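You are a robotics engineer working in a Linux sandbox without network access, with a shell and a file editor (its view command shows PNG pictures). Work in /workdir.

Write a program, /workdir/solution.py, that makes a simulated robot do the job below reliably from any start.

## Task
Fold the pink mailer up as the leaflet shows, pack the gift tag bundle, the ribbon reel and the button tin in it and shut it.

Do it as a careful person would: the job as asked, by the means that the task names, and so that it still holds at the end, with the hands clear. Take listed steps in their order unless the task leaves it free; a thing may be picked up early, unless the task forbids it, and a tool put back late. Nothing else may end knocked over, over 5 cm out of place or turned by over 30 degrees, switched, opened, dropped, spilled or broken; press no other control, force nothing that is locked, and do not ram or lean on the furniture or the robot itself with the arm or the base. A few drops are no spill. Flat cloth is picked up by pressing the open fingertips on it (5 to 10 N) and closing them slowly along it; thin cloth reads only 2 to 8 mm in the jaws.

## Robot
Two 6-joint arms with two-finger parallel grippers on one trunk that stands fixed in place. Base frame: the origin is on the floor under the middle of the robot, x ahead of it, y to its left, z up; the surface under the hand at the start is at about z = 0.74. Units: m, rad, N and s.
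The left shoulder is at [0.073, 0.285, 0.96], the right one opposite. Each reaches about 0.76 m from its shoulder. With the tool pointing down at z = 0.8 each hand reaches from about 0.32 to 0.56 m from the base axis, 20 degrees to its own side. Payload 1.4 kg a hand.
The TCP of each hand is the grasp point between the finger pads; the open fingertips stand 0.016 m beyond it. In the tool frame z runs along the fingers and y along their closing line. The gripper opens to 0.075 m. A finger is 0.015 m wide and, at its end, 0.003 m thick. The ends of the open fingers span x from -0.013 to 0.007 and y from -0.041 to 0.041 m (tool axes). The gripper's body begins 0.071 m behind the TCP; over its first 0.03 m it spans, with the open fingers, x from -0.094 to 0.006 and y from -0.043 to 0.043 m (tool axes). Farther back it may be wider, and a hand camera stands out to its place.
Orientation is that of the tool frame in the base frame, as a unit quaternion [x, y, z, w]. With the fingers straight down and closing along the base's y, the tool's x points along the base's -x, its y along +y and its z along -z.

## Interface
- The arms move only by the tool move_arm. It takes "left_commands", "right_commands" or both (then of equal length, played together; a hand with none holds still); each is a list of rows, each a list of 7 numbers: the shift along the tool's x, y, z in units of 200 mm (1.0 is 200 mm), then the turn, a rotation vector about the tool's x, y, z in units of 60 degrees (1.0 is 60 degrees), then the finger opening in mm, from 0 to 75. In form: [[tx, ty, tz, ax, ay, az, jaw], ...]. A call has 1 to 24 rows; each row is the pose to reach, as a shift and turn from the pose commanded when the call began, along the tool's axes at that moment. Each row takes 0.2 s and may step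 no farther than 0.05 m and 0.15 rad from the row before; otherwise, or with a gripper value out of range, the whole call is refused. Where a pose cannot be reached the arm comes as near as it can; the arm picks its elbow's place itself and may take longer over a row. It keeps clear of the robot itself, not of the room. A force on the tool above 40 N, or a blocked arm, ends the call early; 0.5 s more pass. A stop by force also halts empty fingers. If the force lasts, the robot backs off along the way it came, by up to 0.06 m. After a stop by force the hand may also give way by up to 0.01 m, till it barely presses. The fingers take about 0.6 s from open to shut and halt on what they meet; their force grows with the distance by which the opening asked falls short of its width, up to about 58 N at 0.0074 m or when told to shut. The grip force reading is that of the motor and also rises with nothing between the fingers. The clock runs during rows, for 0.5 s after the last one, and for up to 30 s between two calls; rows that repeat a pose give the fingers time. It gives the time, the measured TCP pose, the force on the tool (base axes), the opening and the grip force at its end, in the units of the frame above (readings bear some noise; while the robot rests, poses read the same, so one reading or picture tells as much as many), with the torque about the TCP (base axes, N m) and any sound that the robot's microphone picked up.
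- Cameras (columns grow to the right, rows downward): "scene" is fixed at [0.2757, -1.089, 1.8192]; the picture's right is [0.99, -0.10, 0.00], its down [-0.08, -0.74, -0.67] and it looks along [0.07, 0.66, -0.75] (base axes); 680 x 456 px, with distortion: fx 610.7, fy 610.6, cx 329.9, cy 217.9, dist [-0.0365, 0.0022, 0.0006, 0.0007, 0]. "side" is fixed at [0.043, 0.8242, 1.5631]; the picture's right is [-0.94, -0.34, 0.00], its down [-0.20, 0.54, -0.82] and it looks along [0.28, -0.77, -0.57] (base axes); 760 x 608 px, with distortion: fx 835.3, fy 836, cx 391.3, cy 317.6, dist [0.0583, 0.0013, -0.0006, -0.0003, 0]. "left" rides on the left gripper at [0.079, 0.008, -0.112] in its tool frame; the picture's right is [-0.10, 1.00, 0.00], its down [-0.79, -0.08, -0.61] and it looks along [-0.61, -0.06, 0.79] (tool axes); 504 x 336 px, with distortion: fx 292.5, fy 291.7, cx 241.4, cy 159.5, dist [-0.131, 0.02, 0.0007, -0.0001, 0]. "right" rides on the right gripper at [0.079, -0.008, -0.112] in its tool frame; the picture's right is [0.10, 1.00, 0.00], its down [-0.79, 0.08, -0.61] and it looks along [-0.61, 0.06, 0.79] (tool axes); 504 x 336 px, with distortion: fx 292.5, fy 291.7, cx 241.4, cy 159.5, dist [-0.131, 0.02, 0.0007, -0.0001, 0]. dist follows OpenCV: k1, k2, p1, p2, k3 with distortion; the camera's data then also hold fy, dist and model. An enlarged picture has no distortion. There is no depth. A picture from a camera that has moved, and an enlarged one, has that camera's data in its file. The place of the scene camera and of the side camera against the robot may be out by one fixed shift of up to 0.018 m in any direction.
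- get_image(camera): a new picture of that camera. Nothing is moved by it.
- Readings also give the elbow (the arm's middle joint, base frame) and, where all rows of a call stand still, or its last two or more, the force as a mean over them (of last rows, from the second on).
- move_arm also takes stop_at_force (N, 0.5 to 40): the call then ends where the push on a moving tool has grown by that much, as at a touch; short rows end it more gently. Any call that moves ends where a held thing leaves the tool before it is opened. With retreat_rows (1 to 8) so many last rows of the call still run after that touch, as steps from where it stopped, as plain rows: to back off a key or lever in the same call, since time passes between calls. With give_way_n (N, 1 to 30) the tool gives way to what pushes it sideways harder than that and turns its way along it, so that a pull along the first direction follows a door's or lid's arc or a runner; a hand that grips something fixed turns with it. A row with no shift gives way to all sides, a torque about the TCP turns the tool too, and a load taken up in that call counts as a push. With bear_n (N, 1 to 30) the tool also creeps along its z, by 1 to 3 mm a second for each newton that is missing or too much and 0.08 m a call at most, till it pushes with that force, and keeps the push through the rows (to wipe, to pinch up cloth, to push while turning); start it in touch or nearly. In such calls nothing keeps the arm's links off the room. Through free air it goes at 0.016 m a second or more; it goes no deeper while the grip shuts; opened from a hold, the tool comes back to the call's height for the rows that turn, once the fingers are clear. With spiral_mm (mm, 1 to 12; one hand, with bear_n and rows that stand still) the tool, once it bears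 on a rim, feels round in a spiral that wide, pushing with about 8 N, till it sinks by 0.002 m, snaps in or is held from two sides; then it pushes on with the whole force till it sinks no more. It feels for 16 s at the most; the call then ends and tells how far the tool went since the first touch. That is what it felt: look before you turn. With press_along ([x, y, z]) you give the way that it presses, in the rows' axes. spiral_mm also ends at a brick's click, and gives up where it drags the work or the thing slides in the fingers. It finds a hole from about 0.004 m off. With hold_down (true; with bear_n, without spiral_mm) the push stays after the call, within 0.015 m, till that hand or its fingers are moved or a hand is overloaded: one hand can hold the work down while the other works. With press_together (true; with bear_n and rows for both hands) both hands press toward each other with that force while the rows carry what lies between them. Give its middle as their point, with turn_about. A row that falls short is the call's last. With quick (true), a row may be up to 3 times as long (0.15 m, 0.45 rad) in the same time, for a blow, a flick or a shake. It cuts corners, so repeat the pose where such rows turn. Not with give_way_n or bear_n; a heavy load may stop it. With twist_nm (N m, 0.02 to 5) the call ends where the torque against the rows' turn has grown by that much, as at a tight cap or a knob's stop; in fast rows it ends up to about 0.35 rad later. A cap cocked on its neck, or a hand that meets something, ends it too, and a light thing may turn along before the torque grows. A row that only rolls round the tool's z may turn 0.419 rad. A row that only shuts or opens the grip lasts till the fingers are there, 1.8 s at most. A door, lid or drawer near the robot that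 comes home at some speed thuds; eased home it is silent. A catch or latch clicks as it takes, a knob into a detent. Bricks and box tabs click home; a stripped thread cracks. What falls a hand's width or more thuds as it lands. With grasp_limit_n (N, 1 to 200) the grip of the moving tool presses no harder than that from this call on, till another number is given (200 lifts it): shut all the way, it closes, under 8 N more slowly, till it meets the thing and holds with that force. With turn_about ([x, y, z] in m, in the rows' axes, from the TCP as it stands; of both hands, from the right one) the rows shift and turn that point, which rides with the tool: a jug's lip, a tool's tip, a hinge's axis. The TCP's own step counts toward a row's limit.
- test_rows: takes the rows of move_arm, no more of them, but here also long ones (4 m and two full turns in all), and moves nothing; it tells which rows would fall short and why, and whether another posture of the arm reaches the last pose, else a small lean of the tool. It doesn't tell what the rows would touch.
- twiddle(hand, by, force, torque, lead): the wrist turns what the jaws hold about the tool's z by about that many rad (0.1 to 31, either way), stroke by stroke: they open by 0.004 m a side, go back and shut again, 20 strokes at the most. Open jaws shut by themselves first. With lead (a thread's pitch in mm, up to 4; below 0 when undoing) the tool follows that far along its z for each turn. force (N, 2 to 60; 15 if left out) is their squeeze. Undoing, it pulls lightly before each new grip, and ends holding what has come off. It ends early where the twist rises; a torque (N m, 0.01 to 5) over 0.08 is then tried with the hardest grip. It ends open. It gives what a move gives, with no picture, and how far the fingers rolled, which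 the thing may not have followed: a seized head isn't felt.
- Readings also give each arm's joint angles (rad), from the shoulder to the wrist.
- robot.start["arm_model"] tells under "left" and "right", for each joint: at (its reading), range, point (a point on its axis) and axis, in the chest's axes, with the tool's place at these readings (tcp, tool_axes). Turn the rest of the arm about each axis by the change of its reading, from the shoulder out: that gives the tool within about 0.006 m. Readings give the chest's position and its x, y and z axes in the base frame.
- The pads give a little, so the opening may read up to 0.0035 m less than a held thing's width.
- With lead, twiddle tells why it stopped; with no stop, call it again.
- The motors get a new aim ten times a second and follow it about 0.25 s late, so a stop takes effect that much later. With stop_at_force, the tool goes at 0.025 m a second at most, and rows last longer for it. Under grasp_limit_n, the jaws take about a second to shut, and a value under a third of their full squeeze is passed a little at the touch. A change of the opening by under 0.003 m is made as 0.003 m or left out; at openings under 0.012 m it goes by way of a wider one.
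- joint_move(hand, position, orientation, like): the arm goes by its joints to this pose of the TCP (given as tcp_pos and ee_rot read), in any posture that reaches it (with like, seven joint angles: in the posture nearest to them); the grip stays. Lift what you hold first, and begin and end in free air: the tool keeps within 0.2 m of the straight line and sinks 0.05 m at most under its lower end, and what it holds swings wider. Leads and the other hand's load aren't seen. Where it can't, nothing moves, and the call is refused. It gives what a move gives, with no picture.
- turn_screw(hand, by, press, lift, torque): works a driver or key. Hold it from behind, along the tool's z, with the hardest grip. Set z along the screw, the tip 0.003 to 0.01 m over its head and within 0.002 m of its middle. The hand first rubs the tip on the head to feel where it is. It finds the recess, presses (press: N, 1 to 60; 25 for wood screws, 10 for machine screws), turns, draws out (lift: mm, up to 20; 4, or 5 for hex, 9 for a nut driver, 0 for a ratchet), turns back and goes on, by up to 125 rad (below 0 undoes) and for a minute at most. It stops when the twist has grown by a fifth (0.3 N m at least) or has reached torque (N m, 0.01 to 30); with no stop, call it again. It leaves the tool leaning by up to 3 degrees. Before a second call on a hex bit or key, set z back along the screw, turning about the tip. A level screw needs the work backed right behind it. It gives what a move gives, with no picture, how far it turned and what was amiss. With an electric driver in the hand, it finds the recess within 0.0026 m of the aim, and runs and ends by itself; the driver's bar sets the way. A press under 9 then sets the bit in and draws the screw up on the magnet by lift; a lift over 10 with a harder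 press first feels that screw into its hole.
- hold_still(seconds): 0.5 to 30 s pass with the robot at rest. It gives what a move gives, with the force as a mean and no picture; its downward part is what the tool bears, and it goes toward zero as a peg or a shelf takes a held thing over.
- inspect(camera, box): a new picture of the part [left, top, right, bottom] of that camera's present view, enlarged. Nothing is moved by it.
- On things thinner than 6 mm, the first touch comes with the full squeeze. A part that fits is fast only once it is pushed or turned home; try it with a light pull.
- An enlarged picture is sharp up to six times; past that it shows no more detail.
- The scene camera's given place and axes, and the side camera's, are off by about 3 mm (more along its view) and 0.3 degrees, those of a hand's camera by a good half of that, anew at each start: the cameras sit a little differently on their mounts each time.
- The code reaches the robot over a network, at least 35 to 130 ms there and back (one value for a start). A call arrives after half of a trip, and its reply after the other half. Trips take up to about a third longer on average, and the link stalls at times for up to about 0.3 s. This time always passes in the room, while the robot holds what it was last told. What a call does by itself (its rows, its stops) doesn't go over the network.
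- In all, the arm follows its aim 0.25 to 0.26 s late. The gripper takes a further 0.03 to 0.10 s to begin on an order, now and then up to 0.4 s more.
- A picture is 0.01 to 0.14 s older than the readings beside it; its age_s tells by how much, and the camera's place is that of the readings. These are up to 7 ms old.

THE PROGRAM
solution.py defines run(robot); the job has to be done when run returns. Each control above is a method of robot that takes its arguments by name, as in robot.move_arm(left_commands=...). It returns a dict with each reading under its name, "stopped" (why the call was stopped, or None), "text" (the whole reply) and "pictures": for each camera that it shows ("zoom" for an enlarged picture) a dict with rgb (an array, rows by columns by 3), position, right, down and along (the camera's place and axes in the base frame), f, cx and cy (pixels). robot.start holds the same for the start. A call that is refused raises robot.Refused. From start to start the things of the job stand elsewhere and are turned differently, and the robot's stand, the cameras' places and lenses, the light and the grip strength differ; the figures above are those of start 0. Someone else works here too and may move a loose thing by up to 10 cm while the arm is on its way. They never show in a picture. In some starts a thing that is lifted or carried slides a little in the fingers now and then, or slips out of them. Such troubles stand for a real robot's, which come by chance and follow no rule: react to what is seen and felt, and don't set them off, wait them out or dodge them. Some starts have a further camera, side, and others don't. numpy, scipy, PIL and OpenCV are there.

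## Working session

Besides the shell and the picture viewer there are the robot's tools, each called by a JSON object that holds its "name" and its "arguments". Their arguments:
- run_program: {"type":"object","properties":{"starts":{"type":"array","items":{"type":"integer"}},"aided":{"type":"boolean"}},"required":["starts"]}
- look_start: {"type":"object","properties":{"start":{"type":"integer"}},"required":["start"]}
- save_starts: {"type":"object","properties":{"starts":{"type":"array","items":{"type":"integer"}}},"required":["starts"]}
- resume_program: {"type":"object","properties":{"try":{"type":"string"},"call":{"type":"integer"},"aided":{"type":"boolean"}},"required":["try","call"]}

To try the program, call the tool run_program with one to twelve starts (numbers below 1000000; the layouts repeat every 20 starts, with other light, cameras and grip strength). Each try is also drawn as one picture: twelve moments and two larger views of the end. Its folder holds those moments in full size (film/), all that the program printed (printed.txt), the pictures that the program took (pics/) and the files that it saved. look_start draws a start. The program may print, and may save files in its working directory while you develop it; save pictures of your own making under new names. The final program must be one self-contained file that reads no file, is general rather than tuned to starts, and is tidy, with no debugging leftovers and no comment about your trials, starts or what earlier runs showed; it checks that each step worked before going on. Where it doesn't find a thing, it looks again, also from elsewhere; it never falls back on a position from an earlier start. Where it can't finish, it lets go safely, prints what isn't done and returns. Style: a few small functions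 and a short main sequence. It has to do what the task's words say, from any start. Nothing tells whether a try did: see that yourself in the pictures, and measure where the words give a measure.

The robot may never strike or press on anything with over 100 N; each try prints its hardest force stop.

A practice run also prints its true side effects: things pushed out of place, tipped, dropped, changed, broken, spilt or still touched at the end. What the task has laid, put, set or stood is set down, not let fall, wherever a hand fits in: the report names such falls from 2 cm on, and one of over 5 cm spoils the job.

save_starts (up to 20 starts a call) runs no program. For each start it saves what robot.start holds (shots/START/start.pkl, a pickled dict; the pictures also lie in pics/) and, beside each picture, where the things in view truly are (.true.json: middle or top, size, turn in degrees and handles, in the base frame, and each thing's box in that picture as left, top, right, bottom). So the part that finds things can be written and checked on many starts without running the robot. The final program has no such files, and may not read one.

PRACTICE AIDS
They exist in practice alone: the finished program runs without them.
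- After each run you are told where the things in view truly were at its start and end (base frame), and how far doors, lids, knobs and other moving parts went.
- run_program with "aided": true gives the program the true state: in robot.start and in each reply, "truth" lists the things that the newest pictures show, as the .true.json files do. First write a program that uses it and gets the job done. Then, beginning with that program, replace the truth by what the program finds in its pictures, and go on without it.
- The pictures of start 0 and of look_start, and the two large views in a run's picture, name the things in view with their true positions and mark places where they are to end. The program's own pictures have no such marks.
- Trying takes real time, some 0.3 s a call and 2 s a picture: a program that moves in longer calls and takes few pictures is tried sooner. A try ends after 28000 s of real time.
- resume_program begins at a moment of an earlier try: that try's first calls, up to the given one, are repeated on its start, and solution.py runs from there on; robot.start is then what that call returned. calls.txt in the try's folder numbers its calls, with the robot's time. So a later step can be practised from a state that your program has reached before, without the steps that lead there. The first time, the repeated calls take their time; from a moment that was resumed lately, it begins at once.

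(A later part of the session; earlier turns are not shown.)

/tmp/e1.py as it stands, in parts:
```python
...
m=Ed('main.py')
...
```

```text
truly, at the end (base frame, m): pink mailer middle [0.432, -0.001, 0.741], turned -88.0 degrees; pink mailer right wall top middle [0.435, -0.091, 0.795], turned to 81.7 degrees (shut 90.0, open 0.0); pink mailer left wall top middle [0.429, 0.089, 0.795], turned to 84.3 degrees (shut 90.0, open 0.0); pink mailer right outer wall middle [0.435, -0.094, 0.768], turned to 89.5 degrees (shut 90.0, open 0.0); pink mailer left outer wall middle [0.429, 0.093, 0.768], turned to 89.5 degrees (shut 90.0, open 0.0); pink mailer right inner wall middle [0.435, -0.087, 0.77], turned to 97.4 degrees (shut 90.0, open 0.0); pink mailer left inner wall middle [0.43, 0.085, 0.769], turned to 94.9 degrees (shut 90.0, open 0.0); pink mailer left lid wing middle [0.43, 0.079, 0.773], turned to 97.7 degrees (shut 90.0, open 0.0); pink mailer lid middle [0.433, -0.001, 0.792], turned to 91.1 degrees (shut 90.0, open 0.0); pink mailer tuck flap middle [0.383, -0.002, 0.767], turned to 88.4 degrees (shut 90.0, open 0.0); pink mailer front wall middle [0.38, -0.003, 0.768], turned to 89.1 degrees (shut 90.0, open 0.0); pink mailer back wall middle [0.483, 0.001, 0.768], turned to 91.3 degrees (shut 90.0, open 0.0); mailer leaflet middle [0.696, -0.145, 0.873], turned -92.0 degrees; ball of twine middle [0.713, 0.255, 0.775], turned -90.0 degrees
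truly, parts that move: pink mailer left wall top turns from 90 (shut) to 0 (open) degrees: -0 at the start, -0 to 99.3 on the way, 84.3 at the end; pink mailer left inner wall turns from 90 (shut) to 0 (open) degrees: -0 at the start, -0 to 109.4 on the way, 94.9 at the end; pink mailer left outer wall turns from 90 (shut) to 0 (open) degrees: -0 at the start, -0.1 to 90.5 on the way, 89.5 at the end; pink mailer left back ear turns from 90 (shut) to 0 (open) degrees: 0 at the start, -37.5 to 153.4 on the way, 89.4 at the end; pink mailer left front ear turns from 90 (shut) to 0 (open) degrees: -0 at the start, -47.9 to 161.2 on the way, 89.4 at the end; pink mailer right front ear turns from 90 (shut) to 0 (open) degrees: -0 at the start, -47.9 to 160.8 on the way, 89.4 at the end; pink mailer left lid wing turns from 90 (shut) to 0 (open) degrees: 0 at the start, -23.2 to 172 on the way, 97.7 at the end; pink mailer right inner wall turns from 90 (shut) to 0 (open) degrees: 0 at the start, -0.1 to 108.9 on the way, 97.4 at the end

start 5006: the program ran to its end; ended at 1039 s after 809 calls; force stops 0; side effects: none; picture: runs/100_start5006/film.png
truly, at the start (base frame, m): pink mailer middle [0.325, -0.115, 0.741], turned -77.0 degrees; gift tag bundle middle [0.388, 0.077, 0.748], turned 170.0 degrees; pink mailer inside top [0.328, -0.114, 0.743], turned -77.0 degrees; ribbon reel middle [0.343, -0.409, 0.748], turned 61.0 degrees; button tin middle [0.423, -0.36, 0.748], turned 21.0 degrees; pink mailer left front ear middle [0.225, -0.023, 0.741], turned to -0.0 degrees (shut 90.0, open 0.0); pink mailer left outer wall middle [0.297, 0.002, 0.741], turned to -0.0 degrees (shut 90.0, open 0.0); pink mailer left wall top middle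 [0.291, 0.031, 0.741], turned to -0.0 degrees (shut 90.0, open 0.0); pink mailer front wall middle [0.249, -0.132, 0.741], turned to 0.0 degrees (shut 90.0, open 0.0); pink mailer left inner wall middle [0.284, 0.059, 0.741], turned to -0.0 degrees (shut 90.0, open 0.0); pink mailer left back ear middle [0.374, 0.012, 0.741], turned to 0.0 degrees (shut 90.0, open 0.0); pink mailer back wall middle [0.401, -0.097, 0.741], turned to -0.0 degrees (shut 90.0, open 0.0); pink mailer right front ear middle [0.275, -0.242, 0.741], turned to -0.0 degrees (shut 90.0, open 0.0); pink mailer left lid wing middle [0.453, 0.019, 0.741], turned to 0.0 degrees (shut 90.0, open 0.0); pink mailer right outer wall middle [0.352, -0.232, 0.741], turned to -0.0 degrees (shut 90.0, open 0.0); pink mailer lid middle [0.475, -0.08, 0.741], turned to -0.0 degrees (shut 90.0, open 0.0)
truly, at the end (base frame, m): pink mailer middle [0.544, 0.002, 0.741], turned -94.0 degrees; gift tag bundle middle [0.537, 0.008, 0.751], turned 175.0 degrees; pink mailer inside top [0.548, 0.002, 0.743], turned -94.0 degrees; ribbon reel middle [0.526, 0.052, 0.751], turned 148.0 degrees; button tin middle [0.526, -0.04, 0.751], turned 109.0 degrees; pink mailer left lid wing middle [0.549, 0.08, 0.811], turned to 101.8 degrees (shut 90.0, open 0.0); pink mailer right lid wing middle [0.538, -0.077, 0.811], turned to 97.6 degrees (shut 90.0, open 0.0); pink mailer left wall top middle [0.551, 0.092, 0.795], turned to 82.5 degrees (shut 90.0, open 0.0); pink mailer right wall top middle [0.537, -0.087, 0.795], turned to 90.2 degrees (shut 90.0, open 0.0); pink mailer tuck flap middle [0.496, 0.006, 0.847], turned to 62.6 degrees (shut 90.0, open 0.0); pink mailer left outer wall middle [0.551, 0.096, 0.768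], turned to 89.5 degrees (shut 90.0, open 0.0); pink mailer right outer wall middle [0.537, -0.091, 0.768], turned to 89.5 degrees (shut 90.0, open 0.0); pink mailer left inner wall middle [0.55, 0.089, 0.77], turned to 96.7 degrees (shut 90.0, open 0.0); pink mailer right inner wall middle [0.538, -0.084, 0.769], turned to 89.0 degrees (shut 90.0, open 0.0); pink mailer lid middle [0.556, 0.002, 0.826], turned to 50.8 degrees (shut 90.0, open 0.0); pink mailer front wall middle [0.493, 0.006, 0.768], turned to 90.6 degrees (shut 90.0, open 0.0)
truly, parts that move: pink mailer left front ear turns from 90 (shut) to 0 (open) degrees: -0 at the start, -48.8 to 159.7 on the way, 89.4 at the end; pink mailer left outer wall turns from 90 (shut) to 0 (open) degrees: -0 at the start, -0.7 to 90.4 on the way, 89.5 at the end; pink mailer left wall top turns from 90 (shut) to 0 (open) degrees: -0 at the start, -0 to 99.4 on the way, 82.5 at the end; pink mailer front wall turns from 90 (shut) to 0 (open) degrees: 0 at the start, 0 to 153.6 on the way, 90.6 at the end; pink mailer left inner wall turns from 90 (shut) to 0 (open) degrees: -0 at the start, -0 to 109.4 on the way, 96.7 at the end; pink mailer left back ear turns from 90 (shut) to 0 (open) degrees: 0 at the start, -32.2 to 151.3 on the way, 89.4 at the end; pink mailer back wall turns from 90 (shut) to 0 (open) degrees: -0 at the start, -0.1 to 148.8 on the way, 90.7 at the end; pink mailer right front ear turns from 90 (shut) to 0 (open) degrees: -0 at the start, -48.8 to 159.2 on the way, 89.4 at the end
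Stopped: the lid does not stay shut. Not done: shut the lid.

start 5007: the program ran to its end; ended at 851 s after 558 calls; force stops 0; side effects: none; picture: runs/100_start5007/film.png
truly, at the start (base frame, m): pink mailer middle [0.439, -0.23, 0.741], turned -99.0 degrees; gift tag bundle middle [0.649, 0.014, 0.748], turned -175.0 degrees; pink mailer inside top [0.443, -0.23, 0.743], turned -99.0 degrees; ribbon reel middle [0.337, -0.422, 0.748], turned 146.0 degrees; button tin middle [0.465, -0.52, 0.748], turned 70.0 degrees; pink mailer left front ear middle [0.381, -0.107, 0.741], turned to -0.0 degrees (shut 90.0, open 0.0); pink mailer right front ear middle [0.346, -0.329, 0.741], turned to -0.0 degrees (shut 90.0, open 0.0); pink mailer right inner wall middle [0.411, -0.406, 0.741], turned to -0.0 degrees (shut 90.0, open 0.0); pink mailer right wall top middle [0.416, -0.378, 0.741], turned to -0.0 degrees (shut 90.0, open 0.0); pink mailer right outer wall middle [0.42, -0.348, 0.741], turned to -0.0 degrees (shut 90.0, open 0.0); pink mailer left inner wall middle [0.467, -0.053, 0.741], turned to 0.0 degrees (shut 90.0, open 0.0); pink mailer left wall top middle [0.462, -0.081, 0.741], turned to 0.0 degrees (shut 90.0, open 0.0); pink mailer left outer wall middle [0.458, -0.111, 0.741], turned to -0.0 degrees (shut 90.0, open 0.0); pink mailer front wall middle [0.362, -0.217, 0.741], turned to 0.0 degrees (shut 90.0, open 0.0); pink mailer right back ear middle [0.497, -0.352, 0.741], turned to 0.0 degrees (shut 90.0, open 0.0); pink mailer left back ear middle [0.532, -0.131, 0.741], turned to 0.0 degrees (shut 90.0, open 0.0)
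truly, at the end (base frame, m): pink mailer middle [0.436, 0.003, 0.741], turned -90.0 degrees; gift tag bundle middle [0.437, 0.0, 0.751], turned -175.0 degrees; button tin middle [0.431, -0.046, 0.751], turned 158.0 degrees; pink mailer left wall top middle [0.436, 0.093, 0.794], turned to 94.5 degrees (shut 90.0, open 0.0); pink mailer right wall top middle [0.437, -0.088, 0.795], turned to 85.5 degrees (shut 90.0, open 0.0); pink mailer left outer wall middle [0.436, 0.096, 0.768], turned to 89.5 degrees (shut 90.0, open 0.0); pink mailer right outer wall middle [0.437, -0.091, 0.768], turned to 89.5 degrees (shut 90.0, open 0.0); pink mailer left front ear middle [0.406, 0.093, 0.767], turned to 89.4 degrees (shut 90.0, open 0.0); pink mailer left inner wall middle [0.436, 0.089, 0.768], turned to 84.7 degrees (shut 90.0, open 0.0); pink mailer right inner wall middle [0.437, -0.084, 0.769], turned to 93.7 degrees (shut 90.0, open 0.0); pink mailer left lid wing middle [0.436, 0.082, 0.773], turned to 98.0 degrees (shut 90.0, open 0.0); pink mailer right lid wing middle [0.437, -0.077, 0.773], turned to 97.6 degrees (shut 90.0, open 0.0); pink mailer lid middle [0.436, 0.003, 0.792], turned to 91.1 degrees (shut 90.0, open 0.0); pink mailer tuck flap middle [0.387, 0.002, 0.767], turned to 88.5 degrees (shut 90.0, open 0.0); pink mailer front wall middle [0.384, 0.002, 0.768], turned to 89.1 degrees (shut 90.0, open 0.0); pink mailer back wall middle [0.487, 0.003, 0.768], turned to 91.4 degrees (shut 90.0, open 0.0)
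truly, parts that move: pink mailer left front ear turns from 90 (shut) to 0 (open) degrees: -0 at the start, -50.2 to 159 on the way, 89.4 at the end; pink mailer right front ear turns from 90 (shut) to 0 (open) degrees: -0 at the start, -50.2 to 162.2 on the way, 89.4 at the end; pink mailer right inner wall turns from 90 (shut) to 0 (open) degrees: -0 at the start, -0 to 110.1 on the way, 93.7 at the end; pink mailer right wall top turns from 90 (shut) to 0 (open) degrees: -0 at the start, -0 to 99 on the way, 85.5 at the end; pink mailer right outer wall turns from 90 (shut) to 0 (open) degrees: -0 at the start, -0.3 to 90.5 on the way, 89.5 at the end; pink mailer left inner wall turns from 90 (shut) to 0 (open) degrees: 0 at the start, 0 to 100.7 on the way, 84.7 at the end; pink mailer left wall top turns from 90 (shut) to 0 (open) degrees: 0 at the start, -0.1 to 99.3 on the way, 94.5 at the end; pink mailer left outer wall turns from 90 (shut) to 0 (open) degrees: -0 at the start, -0 to 90.5 on the way, 89.5 at the end

start 5008: the program ran to its end; ended at 791 s after 568 calls; force stops 0; side effects: none; picture: runs/100_start5008/film.png
truly, at the start (base frame, m): pink mailer middle [0.397, -0.025, 0.741], turned -80.0 degrees; gift tag bundle middle [0.633, 0.28, 0.748], turned -7.0 degrees; pink mailer inside top [0.401, -0.024, 0.743], turned -80.0 degrees; ribbon reel middle [0.592, -0.249, 0.748], turned -82.0 degrees; button tin middle [0.41, -0.328, 0.748], turned -14.0 degrees; pink mailer left front ear middle [0.302, 0.072, 0.741], turned to -0.0 degrees (shut 90.0, open 0.0); pink mailer right inner wall middle [0.429, -0.201, 0.741], turned to 0.0 degrees (shut 90.0, open 0.0); pink mailer left outer wall middle [0.376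, 0.093, 0.741], turned to -0.0 degrees (shut 90.0, open 0.0); pink mailer right wall top middle [0.424, -0.173, 0.741], turned to -0.0 degrees (shut 90.0, open 0.0); pink mailer left wall top middle [0.37, 0.122, 0.741], turned to -0.0 degrees (shut 90.0, open 0.0); pink mailer right front ear middle [0.341, -0.149, 0.741], turned to -0.0 degrees (shut 90.0, open 0.0); pink mailer right outer wall middle [0.418, -0.143, 0.741], turned to -0.0 degrees (shut 90.0, open 0.0); pink mailer left inner wall middle [0.365, 0.151, 0.741], turned to 0.0 degrees (shut 90.0, open 0.0); pink mailer front wall middle [0.32, -0.039, 0.741], turned to 0.0 degrees (shut 90.0, open 0.0); pink mailer left back ear middle [0.452, 0.099, 0.741], turned to 0.0 degrees (shut 90.0, open 0.0); pink mailer right back ear middle [0.492, -0.122, 0.741], turned to 0.0 degrees (shut 90.0, open 0.0)
truly, at the end (base frame, m): pink mailer middle [0.437, -0.009, 0.741], turned -86.0 degrees; pink mailer left wall top middle [0.431, 0.081, 0.795], turned to 82.8 degrees (shut 90.0, open 0.0); pink mailer right wall top middle [0.443, -0.099, 0.795], turned to 89.7 degrees (shut 90.0, open 0.0); pink mailer right outer wall middle [0.443, -0.102, 0.768], turned to 89.5 degrees (shut 90.0, open 0.0); pink mailer left outer wall middle [0.431, 0.084, 0.768], turned to 89.5 degrees (shut 90.0, open 0.0); pink mailer left front ear middle [0.402, 0.079, 0.767], turned to 89.4 degrees (shut 90.0, open 0.0); pink mailer left inner wall middle [0.431, 0.077, 0.77], turned to 96.4 degrees (shut 90.0, open 0.0); pink mailer right inner wall middle [0.443, -0.095, 0.769], turned to 89.5 degrees (shut 90.0, open 0.0); pink mailer right lid wing middle [0.443, -0.088, 0.773], turned to 97.5 degrees (shut 90.0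, open 0.0); pink mailer left lid wing middle [0.432, 0.071, 0.773], turned to 96.6 degrees (shut 90.0, open 0.0); pink mailer lid middle [0.437, -0.009, 0.792], turned to 91.1 degrees (shut 90.0, open 0.0); pink mailer tuck flap middle [0.388, -0.012, 0.767], turned to 88.4 degrees (shut 90.0, open 0.0); pink mailer front wall middle [0.385, -0.012, 0.768], turned to 89.1 degrees (shut 90.0, open 0.0); pink mailer back wall middle [0.488, -0.006, 0.768], turned to 91.3 degrees (shut 90.0, open 0.0); mailer leaflet middle [0.793, 0.039, 0.873], turned -93.0 degrees; tape dispenser middle [0.828, -0.32, 0.776], turned -76.0 degrees
truly, parts that move: pink mailer left front ear turns from 90 (shut) to 0 (open) degrees: -0 at the start, -49.8 to 162.9 on the way, 89.4 at the end; pink mailer right inner wall turns from 90 (shut) to 0 (open) degrees: 0 at the start, 0 to 108 on the way, 89.5 at the end; pink mailer left outer wall turns from 90 (shut) to 0 (open) degrees: -0 at the start, -0.2 to 90.5 on the way, 89.5 at the end; pink mailer right wall top turns from 90 (shut) to 0 (open) degrees: -0 at the start, -0.2 to 98.6 on the way, 89.7 at the end; pink mailer left wall top turns from 90 (shut) to 0 (open) degrees: -0 at the start, -0 to 99.2 on the way, 82.8 at the end; pink mailer right front ear turns from 90 (shut) to 0 (open) degrees: -0 at the start, -49.8 to 159.9 on the way, 89.4 at the end; pink mailer right outer wall turns from 90 (shut) to 0 (open) degrees: -0 at the start, -1.3 to 90.5 on the way, 89.5 at the end; pink mailer left inner wall turns from 90 (shut) to 0 (open) degrees: 0 at the start, 0 to 108.6 on the way, 96.4 at the end

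start 5009: the program ran to its end; ended at 1008 s after 726 calls; force stops 0; side effects: none; picture: runs/100_start5009/film.png
truly, at the start (base frame, m): pink mailer middle [0.492, 0.074, 0.741], turned -134.0 degrees; gift tag bundle middle [0.577, 0.423, 0.748], turned -75.0 degrees; pink mailer inside top [0.494, 0.071, 0.743], turned -134.0 degrees; ribbon reel middle [0.42, -0.248, 0.748], turned -19.0 degrees; button tin middle [0.509, -0.257, 0.748], turned -154.0 degrees; cage door middle [0.483, -0.693, 0.8], turned -90.0 degrees; cage side middle [0.543, -0.693, 0.8], turned -90.0 degrees; cage side middle [0.603, -0.693, 0.8], turned -90.0 degrees; slotted stand middle [0.573, -0.693, 0.749], turned -90.0 degrees; cage side middle [0.663, -0.693, 0.8], turned -90.0 degrees; pink mailer left front ear middle [0.514, 0.208, 0.741], turned to -0.0 degrees (shut 90.0, open 0.0)
truly, at the end (base frame, m): pink mailer middle [0.46, -0.003, 0.741], turned -87.0 degrees; pink mailer right wall top middle [0.464, -0.094, 0.794], turned to 93.6 degrees (shut 90.0, open 0.0); pink mailer left wall top middle [0.455, 0.087, 0.795], turned to 82.6 degrees (shut 90.0, open 0.0); pink mailer right outer wall middle [0.464, -0.097, 0.768], turned to 89.5 degrees (shut 90.0, open 0.0); pink mailer left outer wall middle [0.455, 0.09, 0.768], turned to 89.5 degrees (shut 90.0, open 0.0); pink mailer right inner wall middle [0.464, -0.09, 0.768], turned to 85.6 degrees (shut 90.0, open 0.0); pink mailer left inner wall middle [0.456, 0.083, 0.77], turned to 96.5 degrees (shut 90.0, open 0.0); pink mailer right lid wing middle [0.464, -0.083, 0.773], turned to 97.4 degrees (shut 90.0, open 0.0); pink mailer lid middle [0.46, -0.003, 0.792], turned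 to 91.0 degrees (shut 90.0, open 0.0); pink mailer front wall middle [0.408, -0.006, 0.768], turned to 89.1 degrees (shut 90.0, open 0.0); pink mailer back wall middle [0.511, -0.001, 0.768], turned to 91.3 degrees (shut 90.0, open 0.0)
truly, parts that move: pink mailer left front ear turns from 90 (shut) to 0 (open) degrees: -0 at the start, -46.3 to 161.6 on the way, 89.4 at the end; pink mailer front wall turns from 90 (shut) to 0 (open) degrees: 0 at the start, 0 to 152.9 on the way, 89.1 at the end; pink mailer right inner wall turns from 90 (shut) to 0 (open) degrees: 0 at the start, 0 to 105.4 on the way, 85.6 at the end; pink mailer right front ear turns from 90 (shut) to 0 (open) degrees: -0 at the start, -46.3 to 164 on the way, 89.4 at the end; pink mailer right wall top turns from 90 (shut) to 0 (open) degrees: -0 at the start, -0 to 99 on the way, 93.6 at the end; pink mailer right back ear turns from 90 (shut) to 0 (open) degrees: 0 at the start, -21.8 to 159.8 on the way, 89.4 at the end; pink mailer right lid wing turns from 90 (shut) to 0 (open) degrees: 0 at the start, 0 to 172 on the way, 97.4 at the end; pink mailer right outer wall turns from 90 (shut) to 0 (open) degrees: -0 at the start, -0.5 to 90.5 on the way, 89.5 at the end

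start 5010: the program ran to its end; ended at 821 s after 564 calls; force stops 0; side effects: none; picture: runs/100_start5010/film.png
truly, at the start (base frame, m): pink mailer middle [0.298, -0.041, 0.741], turned -98.0 degrees; gift tag bundle middle [0.481, 0.214, 0.748], turned -106.0 degrees; pink mailer inside top [0.302, -0.042, 0.743], turned -98.0 degrees; ribbon reel middle [0.518, -0.23, 0.748], turned 39.0 degrees; button tin middle [0.461, -0.326, 0.748], turned 74.0 degrees; pink mailer right inner wall middle [0.274, -0.219, 0.741], turned to 0.0 degrees (shut 90.0, open 0.0); pink mailer left front ear middle [0.237, 0.08, 0.741], turned to -0.0 degrees (shut 90.0, open 0.0); pink mailer left outer wall middle [0.314, 0.078, 0.741], turned to -0.0 degrees (shut 90.0, open 0.0); pink mailer right wall top middle [0.278, -0.19, 0.741], turned to -0.0 degrees (shut 90.0, open 0.0); pink mailer left wall top middle [0.318, 0.107, 0.741], turned to -0.0 degrees (shut 90.0, open 0.0); pink mailer right outer wall middle [0.282, -0.16, 0.741], turned to -0.0 degrees (shut 90.0, open 0.0); pink mailer front wall middle [0.221, -0.031, 0.741], turned to 0.0 degrees (shut 90.0, open 0.0); pink mailer right back ear middle [0.359, -0.163, 0.741], turned to 0.0 degrees (shut 90.0, open 0.0); pink mailer left inner wall middle [0.322, 0.136, 0.741], turned to -0.0 degrees (shut 90.0, open 0.0); pink mailer left back ear middle [0.389, 0.06, 0.741], turned to 0.0 degrees (shut 90.0, open 0.0); pink mailer right front ear middle [0.207, -0.142, 0.741], turned to -0.0 degrees (shut 90.0, open 0.0)
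truly, at the end (base frame, m): pink mailer middle [0.44, -0.009, 0.741], turned -87.0 degrees; gift tag bundle middle [0.453, -0.008, 0.751], turned -176.0 degrees; pink mailer inside top [0.444, -0.009, 0.743], turned -87.0 degrees; ribbon reel middle [0.431, 0.035, 0.751], turned 137.0 degrees; pink mailer right wall top middle [0.445, -0.099, 0.795], turned to 83.0 degrees (shut 90.0, open 0.0); pink mailer left wall top middle [0.436, 0.081, 0.795], turned to 82.5 degrees (shut 90.0, open 0.0); pink mailer right outer wall middle [0.445, -0.103, 0.768], turned to 89.5 degrees (shut 90.0, open 0.0); pink mailer left outer wall middle [0.436, 0.084, 0.768], turned to 89.5 degrees (shut 90.0, open 0.0); pink mailer right front ear middle [0.415, -0.101, 0.767], turned to 89.4 degrees (shut 90.0, open 0.0); pink mailer left front ear middle [0.406, 0.079, 0.767], turned to 89.4 degrees (shut 90.0, open 0.0); pink mailer right inner wall middle [0.445, -0.096, 0.77], turned to 96.2 degrees (shut 90.0, open 0.0); pink mailer left inner wall middle [0.436, 0.077, 0.77], turned to 96.6 degrees (shut 90.0, open 0.0); pink mailer right lid wing middle [0.445, -0.089, 0.773], turned to 97.2 degrees (shut 90.0, open 0.0); pink mailer left lid wing middle [0.437, 0.07, 0.773], turned to 97.0 degrees (shut 90.0, open 0.0); pink mailer left back ear middle [0.464, 0.082, 0.766], turned to 89.5 degrees (shut 90.0, open 0.0); pink mailer lid middle [0.441, -0.009, 0.792], turned to 91.1 degrees (shut 90.0, open 0.0)
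truly, parts that move: pink mailer right inner wall turns from 90 (shut) to 0 (open) degrees: 0 at the start, 0 to 108.5 on the way, 96.2 at the end; pink mailer left front ear turns from 90 (shut) to 0 (open) degrees: -0 at the start, -45.5 to 161.3 on the way, 89.4 at the end; pink mailer left outer wall turns from 90 (shut) to 0 (open) degrees: -0 at the start, -0 to 90.5 on the way, 89.5 at the end; pink mailer right wall top turns from 90 (shut) to 0 (open) degrees: -0 at the start, -0 to 99.1 on the way, 83 at the end; pink mailer left wall top turns from 90 (shut) to 0 (open) degrees: -0 at the start, -0 to 99.4 on the way, 82.5 at the end; pink mailer right outer wall turns from 90 (shut) to 0 (open) degrees: -0 at the start, -1 to 90.5 on the way, 89.5 at the end; pink mailer front wall turns from 90 (shut) to 0 (open) degrees: 0 at the start, 0 to 152.7 on the way, 89.1 at the end; pink mailer right back ear turns from 90 (shut) to 0 (open) degrees: 0 at the start, -21.3 to 159.1 on the way, 89.4 at the end

start 5011: the program ran to its end; ended at 831 s after 563 calls; force stops 0; side effects: none; picture: runs/100_start5011/film.png
truly, at the start (base frame, m): pink mailer middle [0.339, -0.037, 0.741], turned -82.0 degrees; gift tag bundle middle [0.522, 0.272, 0.748], turned -171.0 degrees; pink mailer inside top [0.343, -0.037, 0.743], turned -82.0 degrees; ribbon reel middle [0.521, -0.421, 0.748], turned 140.0 degrees; button tin middle [0.308, -0.31, 0.748], turned 10.0 degrees; pink mailer right inner wall middle [0.364, -0.214, 0.741], turned to 0.0 degrees (shut 90.0, open 0.0); pink mailer left outer wall middle [0.322, 0.082, 0.741], turned to -0.0 degrees (shut 90.0, open 0.0); pink mailer right wall top middle [0.36, -0.186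, 0.741], turned to -0.0 degrees (shut 90.0, open 0.0); pink mailer left wall top middle [0.317, 0.111, 0.741], turned to -0.0 degrees (shut 90.0, open 0.0); pink mailer right outer wall middle [0.356, -0.156, 0.741], turned to -0.0 degrees (shut 90.0, open 0.0); pink mailer left inner wall middle [0.313, 0.14, 0.741], turned to 0.0 degrees (shut 90.0, open 0.0); pink mailer left front ear middle [0.247, 0.063, 0.741], turned to -0.0 degrees (shut 90.0, open 0.0); pink mailer left back ear middle [0.399, 0.085, 0.741], turned to 0.0 degrees (shut 90.0, open 0.0); pink mailer right front ear middle [0.279, -0.159, 0.741], turned to -0.0 degrees (shut 90.0, open 0.0); pink mailer right back ear middle [0.43, -0.137, 0.741], turned to 0.0 degrees (shut 90.0, open 0.0); pink mailer front wall middle [0.262, -0.048, 0.741], turned to 0.0 degrees (shut 90.0, open 0.0)
truly, at the end (base frame, m): pink mailer middle [0.441, 0.002, 0.741], turned -87.0 degrees; pink mailer right wall top middle [0.446, -0.088, 0.795], turned to 83.8 degrees (shut 90.0, open 0.0); pink mailer left wall top middle [0.436, 0.092, 0.794], turned to 91.4 degrees (shut 90.0, open 0.0); pink mailer right outer wall middle [0.446, -0.091, 0.768], turned to 89.5 degrees (shut 90.0, open 0.0); pink mailer right front ear middle [0.417, -0.089, 0.767], turned to 89.4 degrees (shut 90.0, open 0.0); pink mailer left outer wall middle [0.436, 0.096, 0.768], turned to 89.5 degrees (shut 90.0, open 0.0); pink mailer right inner wall middle [0.446, -0.084, 0.77], turned to 95.4 degrees (shut 90.0, open 0.0); pink mailer left front ear middle [0.407, 0.091, 0.767], turned to 89.4 degrees (shut 90.0, open 0.0); pink mailer right lid wing middle [0.446, -0.077, 0.774], turned to 97.5 degrees (shut 90.0, open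 0.0); pink mailer left inner wall middle [0.436, 0.088, 0.769], turned to 87.8 degrees (shut 90.0, open 0.0); pink mailer left lid wing middle [0.437, 0.082, 0.774], turned to 96.6 degrees (shut 90.0, open 0.0); pink mailer lid middle [0.442, 0.002, 0.793], turned to 90.8 degrees (shut 90.0, open 0.0); pink mailer tuck flap middle [0.392, 0.0, 0.768], turned to 88.8 degrees (shut 90.0, open 0.0); pink mailer front wall middle [0.389, -0.001, 0.768], turned to 89.1 degrees (shut 90.0, open 0.0); pink mailer back wall middle [0.492, 0.005, 0.768], turned to 91.3 degrees (shut 90.0, open 0.0); mailer leaflet middle [0.74, -0.022, 0.873], turned -88.0 degrees
truly, parts that move: pink mailer right inner wall turns from 90 (shut) to 0 (open) degrees: 0 at the start, -0.1 to 110 on the way, 95.4 at the end; pink mailer left outer wall turns from 90 (shut) to 0 (open) degrees: -0 at the start, -0.1 to 90.5 on the way, 89.5 at the end; pink mailer right wall top turns from 90 (shut) to 0 (open) degrees: -0 at the start, -0 to 98.9 on the way, 83.8 at the end; pink mailer left wall top turns from 90 (shut) to 0 (open) degrees: -0 at the start, -0 to 98.8 on the way, 91.4 at the end; pink mailer right outer wall turns from 90 (shut) to 0 (open) degrees: -0 at the start, -1 to 90.5 on the way, 89.5 at the end; pink mailer left inner wall turns from 90 (shut) to 0 (open) degrees: 0 at the start, 0 to 109.4 on the way, 87.8 at the end; pink mailer left front ear turns from 90 (shut) to 0 (open) degrees: -0 at the start, -56.2 to 161.2 on the way, 89.4 at the end; pink mailer left back ear turns from 90 (shut) to 0 (open) degrees: 0 at the start, -33.4 to 153.8 on the way, 89.4 at the end
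```

View /workdir/runs/100_start5006/film.png

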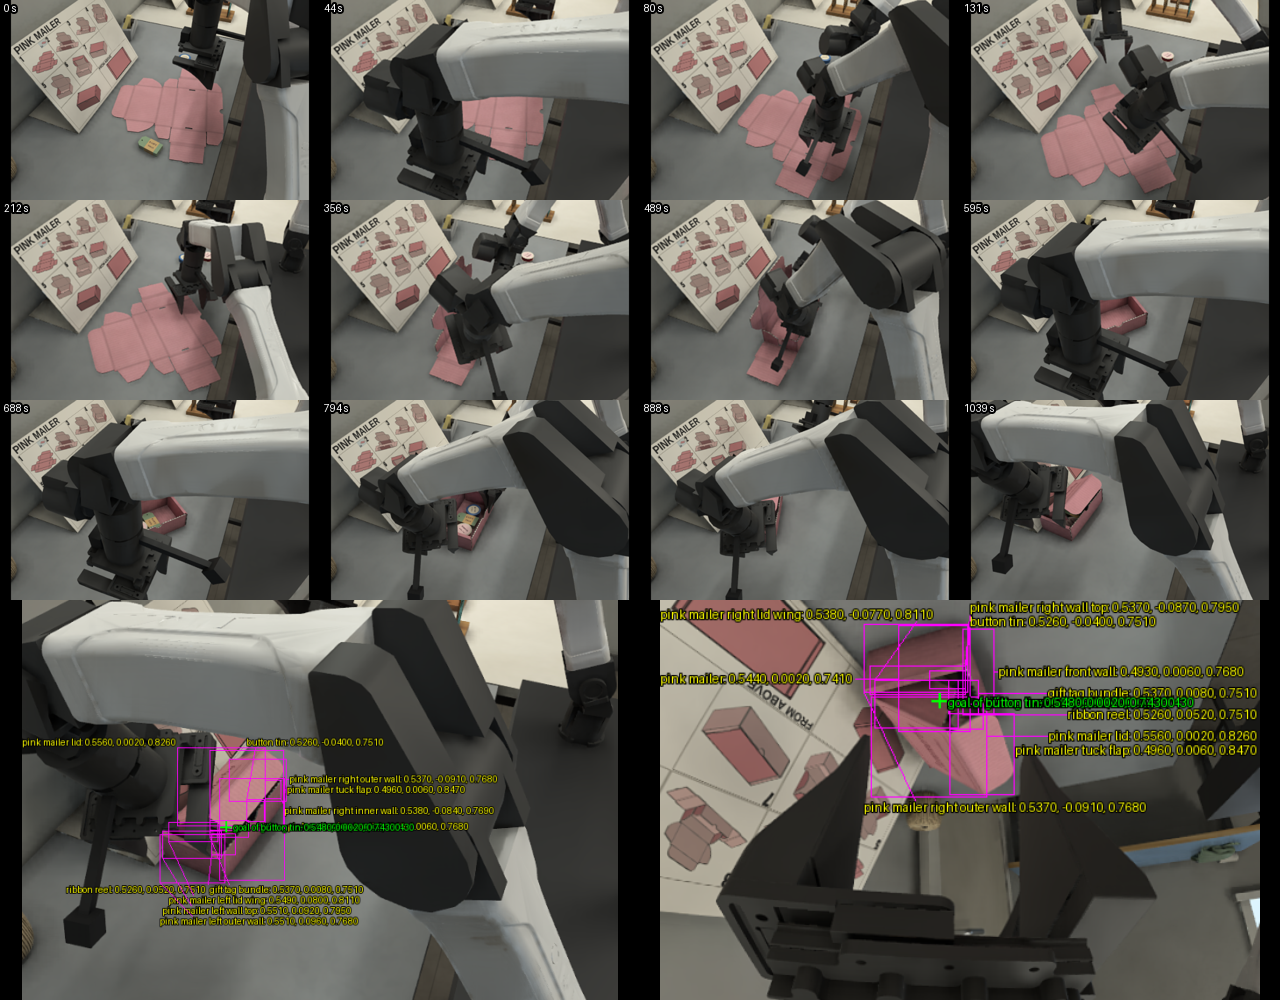

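```bash
cd /workdir/runs/100_start5006; ls; cat printed.txt | cut -c1-200 | tail; ls pics | wc -l; ls pics | tail -5; sed -n '300,620p' calls.txt | awk '{print $1,$2,$3,$4,$5,$6}' | grep -v "move_arm" | awk '{printf "%s; ", $0}' | cut -c1-6000
```

```text
calls.txt
film
film.png
pics
printed.txt
solution.py
Stopped: the lid does not stay shut. Not done: shut the lid.
726
844_zoom.png
845_left.json
845_left.png
846_right.json
846_right.png
303 433.8 s hold_still  ; 309 450.4 s hold_still  ; 313 457.8 s inspect  ; 314 457.9 s inspect  ; 315 458.0 s get_image  ; 316 458.1 s get_image  ; 317 460.3 s get_image  ; 318 460.4 s get_image  ; 319 460.5 s get_image  ; 320 460.6 s get_image  ; 321 461.1 s inspect  ; 322 461.1 s inspect  ; 323 461.2 s get_image  ; 324 461.3 s get_image  ; 329 475.3 s inspect  ; 330 475.3 s inspect  ; 331 475.4 s get_image  ; 332 475.5 s get_image  ; 353 513.5 s inspect  ; 354 513.6 s inspect  ; 355 513.7 s get_image  ; 356 513.8 s get_image  ; 357 516.0 s get_image  ; 358 516.1 s get_image  ; 359 516.2 s get_image  ; 360 516.2 s get_image  ; 361 516.9 s inspect  ; 362 516.9 s inspect  ; 363 517.0 s get_image  ; 364 517.1 s get_image  ; 368 523.2 s inspect  ; 369 523.3 s inspect  ; 370 523.4 s get_image  ; 371 523.5 s get_image  ; 379 531.9 s inspect  ; 380 532.1 s inspect  ; 381 532.2 s get_image  ; 382 532.3 s get_image  ; 383 532.8 s get_image  ; 384 532.8 s get_image  ; 385 532.9 s get_image  ; 386 533.0 s get_image  ; 387 533.5 s inspect  ; 388 533.6 s inspect  ; 389 533.7 s get_image  ; 390 533.8 s get_image  ; 412 572.4 s inspect  ; 413 572.5 s inspect  ; 414 572.5 s get_image  ; 415 572.6 s get_image  ; 416 574.8 s get_image  ; 417 574.8 s get_image  ; 418 574.9 s get_image  ; 419 575.0 s get_image  ; 420 575.6 s inspect  ; 421 575.6 s inspect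  ; 422 575.8 s get_image  ; 423 575.9 s get_image  ; 427 582.8 s inspect  ; 428 582.9 s inspect  ; 429 583.0 s get_image  ; 430 583.0 s get_image  ; 431 583.5 s get_image  ; 432 583.5 s get_image  ; 433 583.6 s get_image  ; 434 583.7 s get_image  ; 435 584.3 s inspect  ; 436 584.4 s inspect  ; 437 584.5 s get_image  ; 438 584.5 s get_image  ; 442 589.2 s inspect  ; 443 589.3 s inspect  ; 444 589.4 s get_image  ; 445 589.5 s get_image  ; 448 595.2 s get_image  ; 449 595.2 s get_image  ; 450 595.3 s get_image  ; 451 595.4 s get_image  ; 453 602.7 s get_image  ; 469 631.6 s inspect  ; 470 631.6 s inspect  ; 471 631.7 s get_image  ; 472 631.8 s get_image  ; 474 635.0 s get_image  ; 477 640.7 s get_image  ; 478 640.7 s get_image  ; 479 640.8 s get_image  ; 480 640.9 s get_image  ; 482 644.0 s get_image  ; 501 679.2 s inspect  ; 502 679.3 s inspect  ; 503 679.4 s get_image  ; 504 679.4 s get_image  ; 506 682.4 s get_image  ; 509 688.1 s get_image  ; 510 688.1 s get_image  ; 511 688.2 s get_image  ; 512 688.3 s get_image  ; 514 690.8 s get_image  ; 532 723.4 s inspect  ; 533 723.5 s inspect  ; 534 723.6 s get_image  ; 535 723.6 s get_image  ; 537 726.7 s get_image  ; 540 729.9 s inspect  ; 541 730.0 s inspect  ; 542 730.1 s get_image  ; 543 730.2 s get_image  ; 551 740.8 s inspect  ; 552 740.9 s inspect  ; 553 741.0 s get_image  ; 554 741.2 s get_image  ; 555 741.5 s get_image  ; 556 741.6 s get_image  ; 557 741.7 s get_image  ; 558 741.7 s get_image  ; 559 742.2 s inspect  ; 560 742.3 s inspect  ; 561 742.4 s get_image  ; 562 742.5 s get_image  ; 573 769.0 s hold_still  ; 576 773.2 s inspect  ; 577 773.3 s inspect  ; 578 773.4 s get_image  ; 579 773.5 s get_image  ; 580 775.5 s get_image  ; 581 775.6 s get_image  ; 582 775.7 s get_image  ; 583 775.7 s get_image  ; 584 776.3 s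 inspect  ; 585 776.4 s inspect  ; 586 776.5 s get_image  ; 587 776.6 s get_image  ; 590 786.9 s hold_still  ; 593 791.1 s inspect  ; 594 791.2 s inspect  ; 595 791.3 s get_image  ; 596 791.4 s get_image  ; 597 793.6 s get_image  ; 598 793.8 s get_image  ; 599 793.9 s get_image  ; 600 793.9 s get_image  ; 601 794.5 s inspect  ; 602 794.6 s inspect  ; 603 794.7 s get_image  ; 604 794.7 s get_image  ; 608 800.9 s inspect  ; 609 801.0 s inspect  ; 610 801.1 s get_image  ; 611 801.1 s get_image  ; 612 801.5 s get_image  ; 613 801.6 s get_image  ; 614 801.7 s get_image  ; 615 801.8 s get_image  ; 616 802.4 s inspect  ; 617 802.7 s inspect  ; 618 802.7 s get_image  ; 619 802.8 s get_image  ; 
```

```bash
cd /workdir/runs; head -5 100_start5006/calls.txt; python3 - <<'E'
import glob,re
for d in sorted(glob.glob('100_*')+glob.glob('099_*')):
    L=[l.split() for l in open(d+'/calls.txt') if l[:1].isdigit() or l.strip()[:1].isdigit()]
    s=''.join({'inspect':'i','get_image':'g','move_arm':'m','hold_still':'h','joint_move':'j'}.get(l[3],'?') for l in L if len(l)>3)
    looks=[(m.start(),len(m[0])) for m in re.finditer(r'i+gg(g{3,4}i+gg)?',s)]
    print(d,len(s),len(looks),[p for p,n in looks if n>5])
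E
ls 100_start5006/pics | head -150 | grep png | tr '\n' ' '
```

```text
1 2.9 s move_arm
2 2.9 s get_image
3 3.0 s get_image
4 3.1 s get_image
5 3.2 s get_image
099_start211 621 41 [553]
099_start212 553 35 [138, 267, 530]
099_start213 539 33 [260]
099_start214 513 34 [244, 290, 496]
099_start215 550 38 [88, 171, 298, 468]
099_start216 599 35 [132, 213, 285, 300, 499, 576]
099_start217 627 35 [122, 162, 222, 299, 356, 520, 604]
099_start218 543 37 []
099_start219 574 34 [147, 277, 289, 328, 340, 452, 474, 486, 557]
099_start228 519 34 [126, 247, 415]
099_start229 551 38 [56, 282, 328]
099_start230 573 40 [94, 197, 361]
100_start5000 543 34 [192, 278]
100_start5001 580 34 [141, 237, 275, 327, 455, 487, 564]
100_start5002 589 36 [292, 342, 357, 469]
100_start5003 539 32 [243, 414, 446, 523]
100_start5004 529 32 []
100_start5005 556 34 [301, 316, 428, 447]
100_start5006 809 52 [88, 312, 352, 378, 411, 426, 550, 575, 592, 607, 669]
100_start5007 558 34 [135, 289]
100_start5008 568 34 [140, 270, 285, 475, 552]
100_start5009 726 48 [263, 405, 420, 461, 625, 660, 710]
100_start5010 564 36 [173]
100_start5011 563 32 [105, 145, 157, 228, 269, 328, 454]
000_left.png 000_right.png 000_scene.png 000_side.png 002_scene.png 003_side.png 004_left.png 005_right.png 007_left.png 008_right.png 011_left.png 012_right.png 014_left.png 015_right.png 018_zoom.png 019_zoom.png 020_scene.png 021_side.png 022_left.png 023_right.png 025_scene.png 026_side.png 027_left.png 028_right.png 031_left.png 041_scene.png 042_side.png 043_left.png 044_right.png 047_zoom.png 048_zoom.png 049_left.png 050_right.png 059_zoom.png 060_zoom.png 061_left.png 062_right.png 065_left.png 066_right.png 068_left.png 069_right.png 072_left.png 073_right.png 076_left.png 077_right.png 080_left.png 081_right.png 084_left.png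 085_right.png 088_zoom.png 089_zoom.png 093_zoom.png 094_zoom.png 095_left.png 096_right.png 104_zoom.png 105_zoom.png 106_left.png 107_right.png 108_scene.png 109_side.png 110_left.png 111_right.png 112_zoom.png 113_zoom.png 114_left.png 115_right.png 117_zoom.png 118_zoom.png 119_left.png 120_right.png 130_zoom.png 131_zoom.png 132_left.png 133_right.png 
```

```bash
cd /workdir/dev; cat vis.py
```

```text
TABLE = 0.74
HIDDEN = -0.125


def within(outline, p):
    """Which of the points p lie inside a polygon."""
    a = np.array(outline) / 1000
    b = np.roll(a, -1, 0)
    y = p[:, 1:2]
    x = a[:, 0] + (y - a[:, 1]) * (b[:, 0] - a[:, 0]) / (b[:, 1] - a[:, 1] + 1e-12)
    return (((a[:, 1] > y) != (b[:, 1] > y)) & (p[:, :1] < x)).sum(1) % 2 == 1


def rim(outline, step=0.004):
    """Points along a polygon and their outward normals."""
    corners = np.array(outline) / 1000
    P, N = [], []
    for a, b in zip(corners, np.roll(corners, -1, 0)):
        n = int(np.linalg.norm(b - a) / step)
        P += [a + (b - a) * (i + 0.5) / n for i in range(n)]
        N += [unit([(b - a)[1], (a - b)[0]])] * n if n else []
    P, N = np.array(P), np.array(N)
    N[within(outline, P + 1e-4 * N)] *= -1
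    return np.c_[P, 0 * P[:, 0]], np.c_[N, 0 * N[:, 0]]


def make_rims():
    """Per panel: rim points, their normals, and which of them lie on a crease."""
    rims = {}
    for name, panel in PANELS.items():
        P, N = rim(panel[3])
        crease = np.any([within(other[3], P + 0.0005 * N) for other in PANELS.values()], 0)
        rims[name] = P, N, crease
    return rims


RIMS = make_rims()


def hangs_on(name, hinge):
    return name is not None and (name == hinge or hangs_on(PANELS[name][0], hinge))


def first_hit(eye, P, F):
    """How far along the rays from eye to P (1 at P) the nearest panel lies."""
    best = np.full(len(P), np.inf)
    for name, T in F.items():
        e, p = app(inv(T), eye), app(inv(T), P)
        t = (e[2] - CARD / 2) / (e[2] - p[:, 2] + 1e-12)
        hit = (t > 0) & within(PANELS[name][3], e + t[:, None] * (p - e))
        best[hit] = np.minimum(best[hit], t[hit])
    return best


def edges_seen(eye, B, angles):
    """The card's edges that show from eye: panel, place, normal, and whether more card lies behind them."""
    F = {name: B @ T for name, T in frames(angles).items()}
    parts = []
    for name, T in F.items():
        P, N, crease = RIMS[name]
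        e = app(inv(T), eye)
        P = P + Z * CARD * (e[2] > 0)
        square = np.abs(e[2] - P[:, 2]) > 0.12 * np.linalg.norm(e - P, axis=1)
        parts.append((np.full(len(P), name, object), app(T, P), N @ T[:3, :3].T, np.cross(Z, N) @ T[:3, :3].T, crease, square))
    names, P, N, along, crease, square = (np.concatenate(x) for x in zip(*parts))
    far = np.linalg.norm(P - eye, axis=1)
    across = np.cross(along, P - eye)
    shown = (first_hit(eye, P - 0.002 * N, F) - 1) * far > -0.004
    N = across * (np.sign((across * N).sum(1)) / np.linalg.norm(across, axis=1))[:, None]
    beyond = first_hit(eye, P + 0.004 * N, F)
    backed = np.isfinite(beyond)
    keep = square & shown & ~(backed & (crease | ((beyond - 1) * far < 0.008)))
    return names[keep], P[keep], N[keep], backed[keep]


def redness(rgb):
    f = cv2.GaussianBlur(rgb.astype(np.float32), (0, 0), 0.7)
    return f[..., 0] - f[..., 1]


def pink(rgb):
    """Where a picture shows the mailer's colour."""
    r, g, b = np.moveaxis(cv2.GaussianBlur(rgb.astype(np.float32), (0, 0), 1.0), -1, 0)
    return (r - g > 0.12 * r + 4) & (r - g < 0.5 * r) & (b - g > -0.3 * (r - g)) & (b < r)


def carried(cam, T):
    """The camera after the rigid motion T."""
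    return {**cam, 'position': app(T, cam['position']), **{k: T[:3, :3] @ cam[k] for k in ('right', 'down', 'along')}}


def ahead(cam, P):
    V = P - cam['position']
    return V @ cam['along'] > 0.6 * np.linalg.norm(V, axis=-1)


def sample(image, u):
    u = u.astype(np.float32)
    return cv2.remap(image, u[..., 0], u[..., 1], cv2.INTER_LINEAR, borderValue=np.nan)


def match_edges(cam, B, angles, reach):
    """Looks across each expected edge for the real one. Per edge point: its panel, its place,
    the direction across it, the shift found (m), whether one was found, and the size of a pixel there."""
    names, P, N, backed = edges_seen(cam['position'], B, angles)
    H, W = cam['red'].shape
    keep = ahead(cam, P) & (np.abs(project(cam, P) - [W / 2, H / 2]) < [W / 2 - 3, H / 2 - 3]).all(1)
    keep &= sample(cam['hint'], project(cam, P - 0.003 * N)[None])[0] != HIDDEN
    if keep.sum() < 5:
        return None
    names, P, N, backed = names[keep], P[keep], N[keep], backed[keep]
    pixel = np.maximum((P - cam['position']) @ cam['along'] / cam['f'], 0.0004)
    s = np.arange(-reach - 0.004, reach + 0.004, 0.0003)
    profile = sample(cam['red'], project(cam, P[:, None] + N[:, None] * s[:, None]))
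    k = int(np.clip(np.median(pixel) * 1.5 / 0.0003, 2, 8))
    inner, outer, s = profile[:, :-2 * k], profile[:, 2 * k:], s[k:-k]
    step = np.nan_to_num(np.where(backed[:, None], np.abs(inner - outer), inner - outer) / (np.maximum(inner, outer).clip(0) + 12))
    best = np.argmax(step * (1 - 0.5 * (s / (reach + 0.001)) ** 2).clip(0) * (np.nan_to_num(inner) > 0.3 * cam['level']), 1)
    near = (np.abs(np.arange(len(s)) - best[:, None]) <= k) * np.nan_to_num(np.abs(inner - outer)) ** 3
    found = step[np.arange(len(P)), best] > np.where(backed, 0.12, 0.25)
    return names, P, N, near @ s / (near.sum(1) + 1e-9), found, pixel


def fit_mailer(cams, B, angles, loose, slack=(0.01, 0.1), reaches=(0.012, 0.008, 0.005, 0.003, 0.002)):
    """Fits the mailer's place and its loose hinges {name: doubt in degrees} to the pictures. Each camera may be off by
    its 'doubt'. Gives the place, the angles, the cameras' corrections and information, and the share of each panel's edge found."""
    hinges = list(loose)
    m = 3 + len(hinges)
    sigma = np.r_[slack[0], slack[0], slack[1], np.radians([loose[h] for h in hinges]),
                  np.concatenate([np.repeat(c['doubt'], 3) for c in cams])]
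    x = np.zeros(len(sigma))

    def state():
        return (nudge(np.r_[x[:2], 0, 0, 0, x[2]], B[:3, 3]) @ B,
                {**angles, **{h: angles.get(h, 0) + np.degrees(d) for h, d in zip(hinges, x[3:])}},
                [nudge(x[m + 6 * i:m + 6 * i + 6], c['position']) for i, c in enumerate(cams)])
    for reach in reaches:
        place, now, shifts = state()
        F, rows = frames(now), []
        for i, (cam, shift) in enumerate(zip(cams, shifts)):
            seen = match_edges(carried(cam, shift), place, now, reach)
            if seen is None:
                continue
            names, P, N, d, found, pixel = seen
            J = np.zeros((len(P), len(x)))
            J[:, :2], J[:, 2] = N[:, :2], np.cross(P - place[:3, 3], N)[:, 2]
            for j, h in enumerate(hinges):
                T, (_, at, out, _) = place @ F[h], PANELS[h]
                moved = np.isin(names, [n for n in PANELS if hangs_on(n, h)])
                J[:, 3 + j] = moved * (np.cross(P - app(T, np.r_[at, 1.5] / 1000), N) @ T[:3, :3] @ np.cross([*out, 0], Z))
            J[:, m + 6 * i:m + 6 * i + 6] = -np.c_[N, np.cross(P - app(shift, cam['position']), N)]
            rows.append((names, J, d + J @ x, found, pixel))
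        if not rows:
            return B, angles, shifts, np.diag(sigma ** -2), {}
        names, J, d, found, pixel = (np.concatenate(r) for r in zip(*rows))
        scale = np.maximum(reach / 4, 0.0003 + 0.5 * pixel)
        for _ in range(6):
            w = found / (1 + ((d - J @ x) / scale) ** 2) ** 2 / (2 * scale) ** 2
            info = J.T @ (J * w[:, None]) + np.diag(sigma ** -2)
            x = np.linalg.solve(info, J.T @ (w * d))
    good = found & (np.abs(d - J @ x) < 2 * scale)
    return (*state(), info, {n: (good[names == n].sum(), (names == n).sum()) for n in set(names)})


def table_map(cam, image, xs, ys, z):
    """The picture laid out on a level plane: rows run along x, columns along y; NaN where it isn't seen."""
    P = np.stack([*np.meshgrid(xs, ys, indexing='ij'), np.full((len(xs), len(ys)), z)], -1)
    return sample(image.astype(np.float32), np.where(ahead(cam, P)[..., None], project(cam, P), -9))


def find_mailer(cams, angles, near=None):
    """The mailer's rough place, by its colour and outline."""
    cell, n = 0.004, 80
    centre, span, turns = ((0.42, 0, TABLE), (0.3, 0.4), np.arange(-180, 180, 4)) if near is None else (
        near[:3, 3], (0.13, 0.13), heading(near) + np.arange(-40, 41, 2))
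    xs, ys = (c + np.arange(-s - n * cell, s + n * cell, cell) for c, s in zip(centre, span))
    maps = [np.nan_to_num(table_map(cam, cam['hint'], xs, ys, TABLE)) for cam in cams]
    corners = [app(T, np.c_[PANELS[name][3], [1.5] * len(PANELS[name][3])] / 1000) for name, T in frames(angles).items()]
    best = (-np.inf,)
    for turn in turns:
        score = 0
        for cam, hints in zip(cams, maps):
            eye, shape = cam['position'] - centre, np.zeros((2 * n + 1, 2 * n + 1), np.float32)
            for P in corners:
                P = P @ rot(Z, turn).T
                shadow = eye + (P - eye) * eye[2] / (eye[2] - P[:, 2:]).clip(0.02)
                cv2.fillPoly(shape, [np.int32((shadow[:, 1::-1] / cell + n) * 16)], 1, shift=4)
            score = score + cv2.matchTemplate(hints, 1.6 * shape - 0.6 * cv2.dilate(shape, np.ones((9, 9))), cv2.TM_CCORR)
        _, value, _, (j, i) = cv2.minMaxLoc(score)
        best = max(best, (value, xs[i + n], ys[j + n], turn))
    return pose([best[1], best[2], TABLE], rot(Z, best[3]))


def prepared(cam, shift, doubt):
    """A picture with its camera at its corrected place, and what the searches need of it."""
    cam = carried({**cam, **{k: np.array(cam[k], float) for k in ('position', 'right', 'down', 'along')}}, shift)
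    red, mask = redness(cam['rgb']), pink(cam['rgb'])
    hint = np.where(mask, 1, np.where(cv2.blur(cam['rgb'], (3, 3)).max(2) < 55, HIDDEN, -0.6)).astype(np.float32)
    return {**cam, 'red': red, 'hint': hint, 'level': np.median(red[mask]) if mask.any() else 40, 'doubt': doubt}


def tally(share, hinge='base'):
    """How many edge points were found on the panels that hang on a hinge, and how many were looked for."""
    return np.sum([(0, 1)] + [counts for name, counts in share.items() if hangs_on(name, hinge)], 0)
```

```bash
cd /workdir/runs; cat > /tmp/mp.py <<'E'
import sys,glob,cv2,numpy as np
d=sys.argv[1];want=[int(x) for x in sys.argv[2:]]
calls=[int(l.split()[0]) for l in open(d+'/calls.txt') if l.split()[3] in('inspect','get_image')]
pics=[p for p in sorted(glob.glob(d+'/pics/*.png')) if '/000_' not in p]
print(len(calls),len(pics))
m=dict(zip(calls,pics));ims=[]
for c in want:
    im=cv2.imread(m[c]);h,w=im.shape[:2];s=min(480/w,340/h);im=cv2.resize(im,None,fx=s,fy=s,interpolation=cv2.INTER_AREA)
    o=np.zeros((340,480,3),np.uint8);o[:im.shape[0],:im.shape[1]]=im[:340,:480];cv2.putText(o,'%d %s'%(c,m[c][-13:-4]),(3,14),0,.5,(0,255,255));ims.append(o)
ims+=[0*ims[0]]*(-len(ims)%4)
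cv2.imwrite('/tmp/a.png',np.vstack([np.hstack(ims[i:i+4]) for i in range(0,len(ims),4)]))
E
python3 /tmp/mp.py 100_start5006 576 577 578 579 593 594 595 596
```

```text
359 359
```

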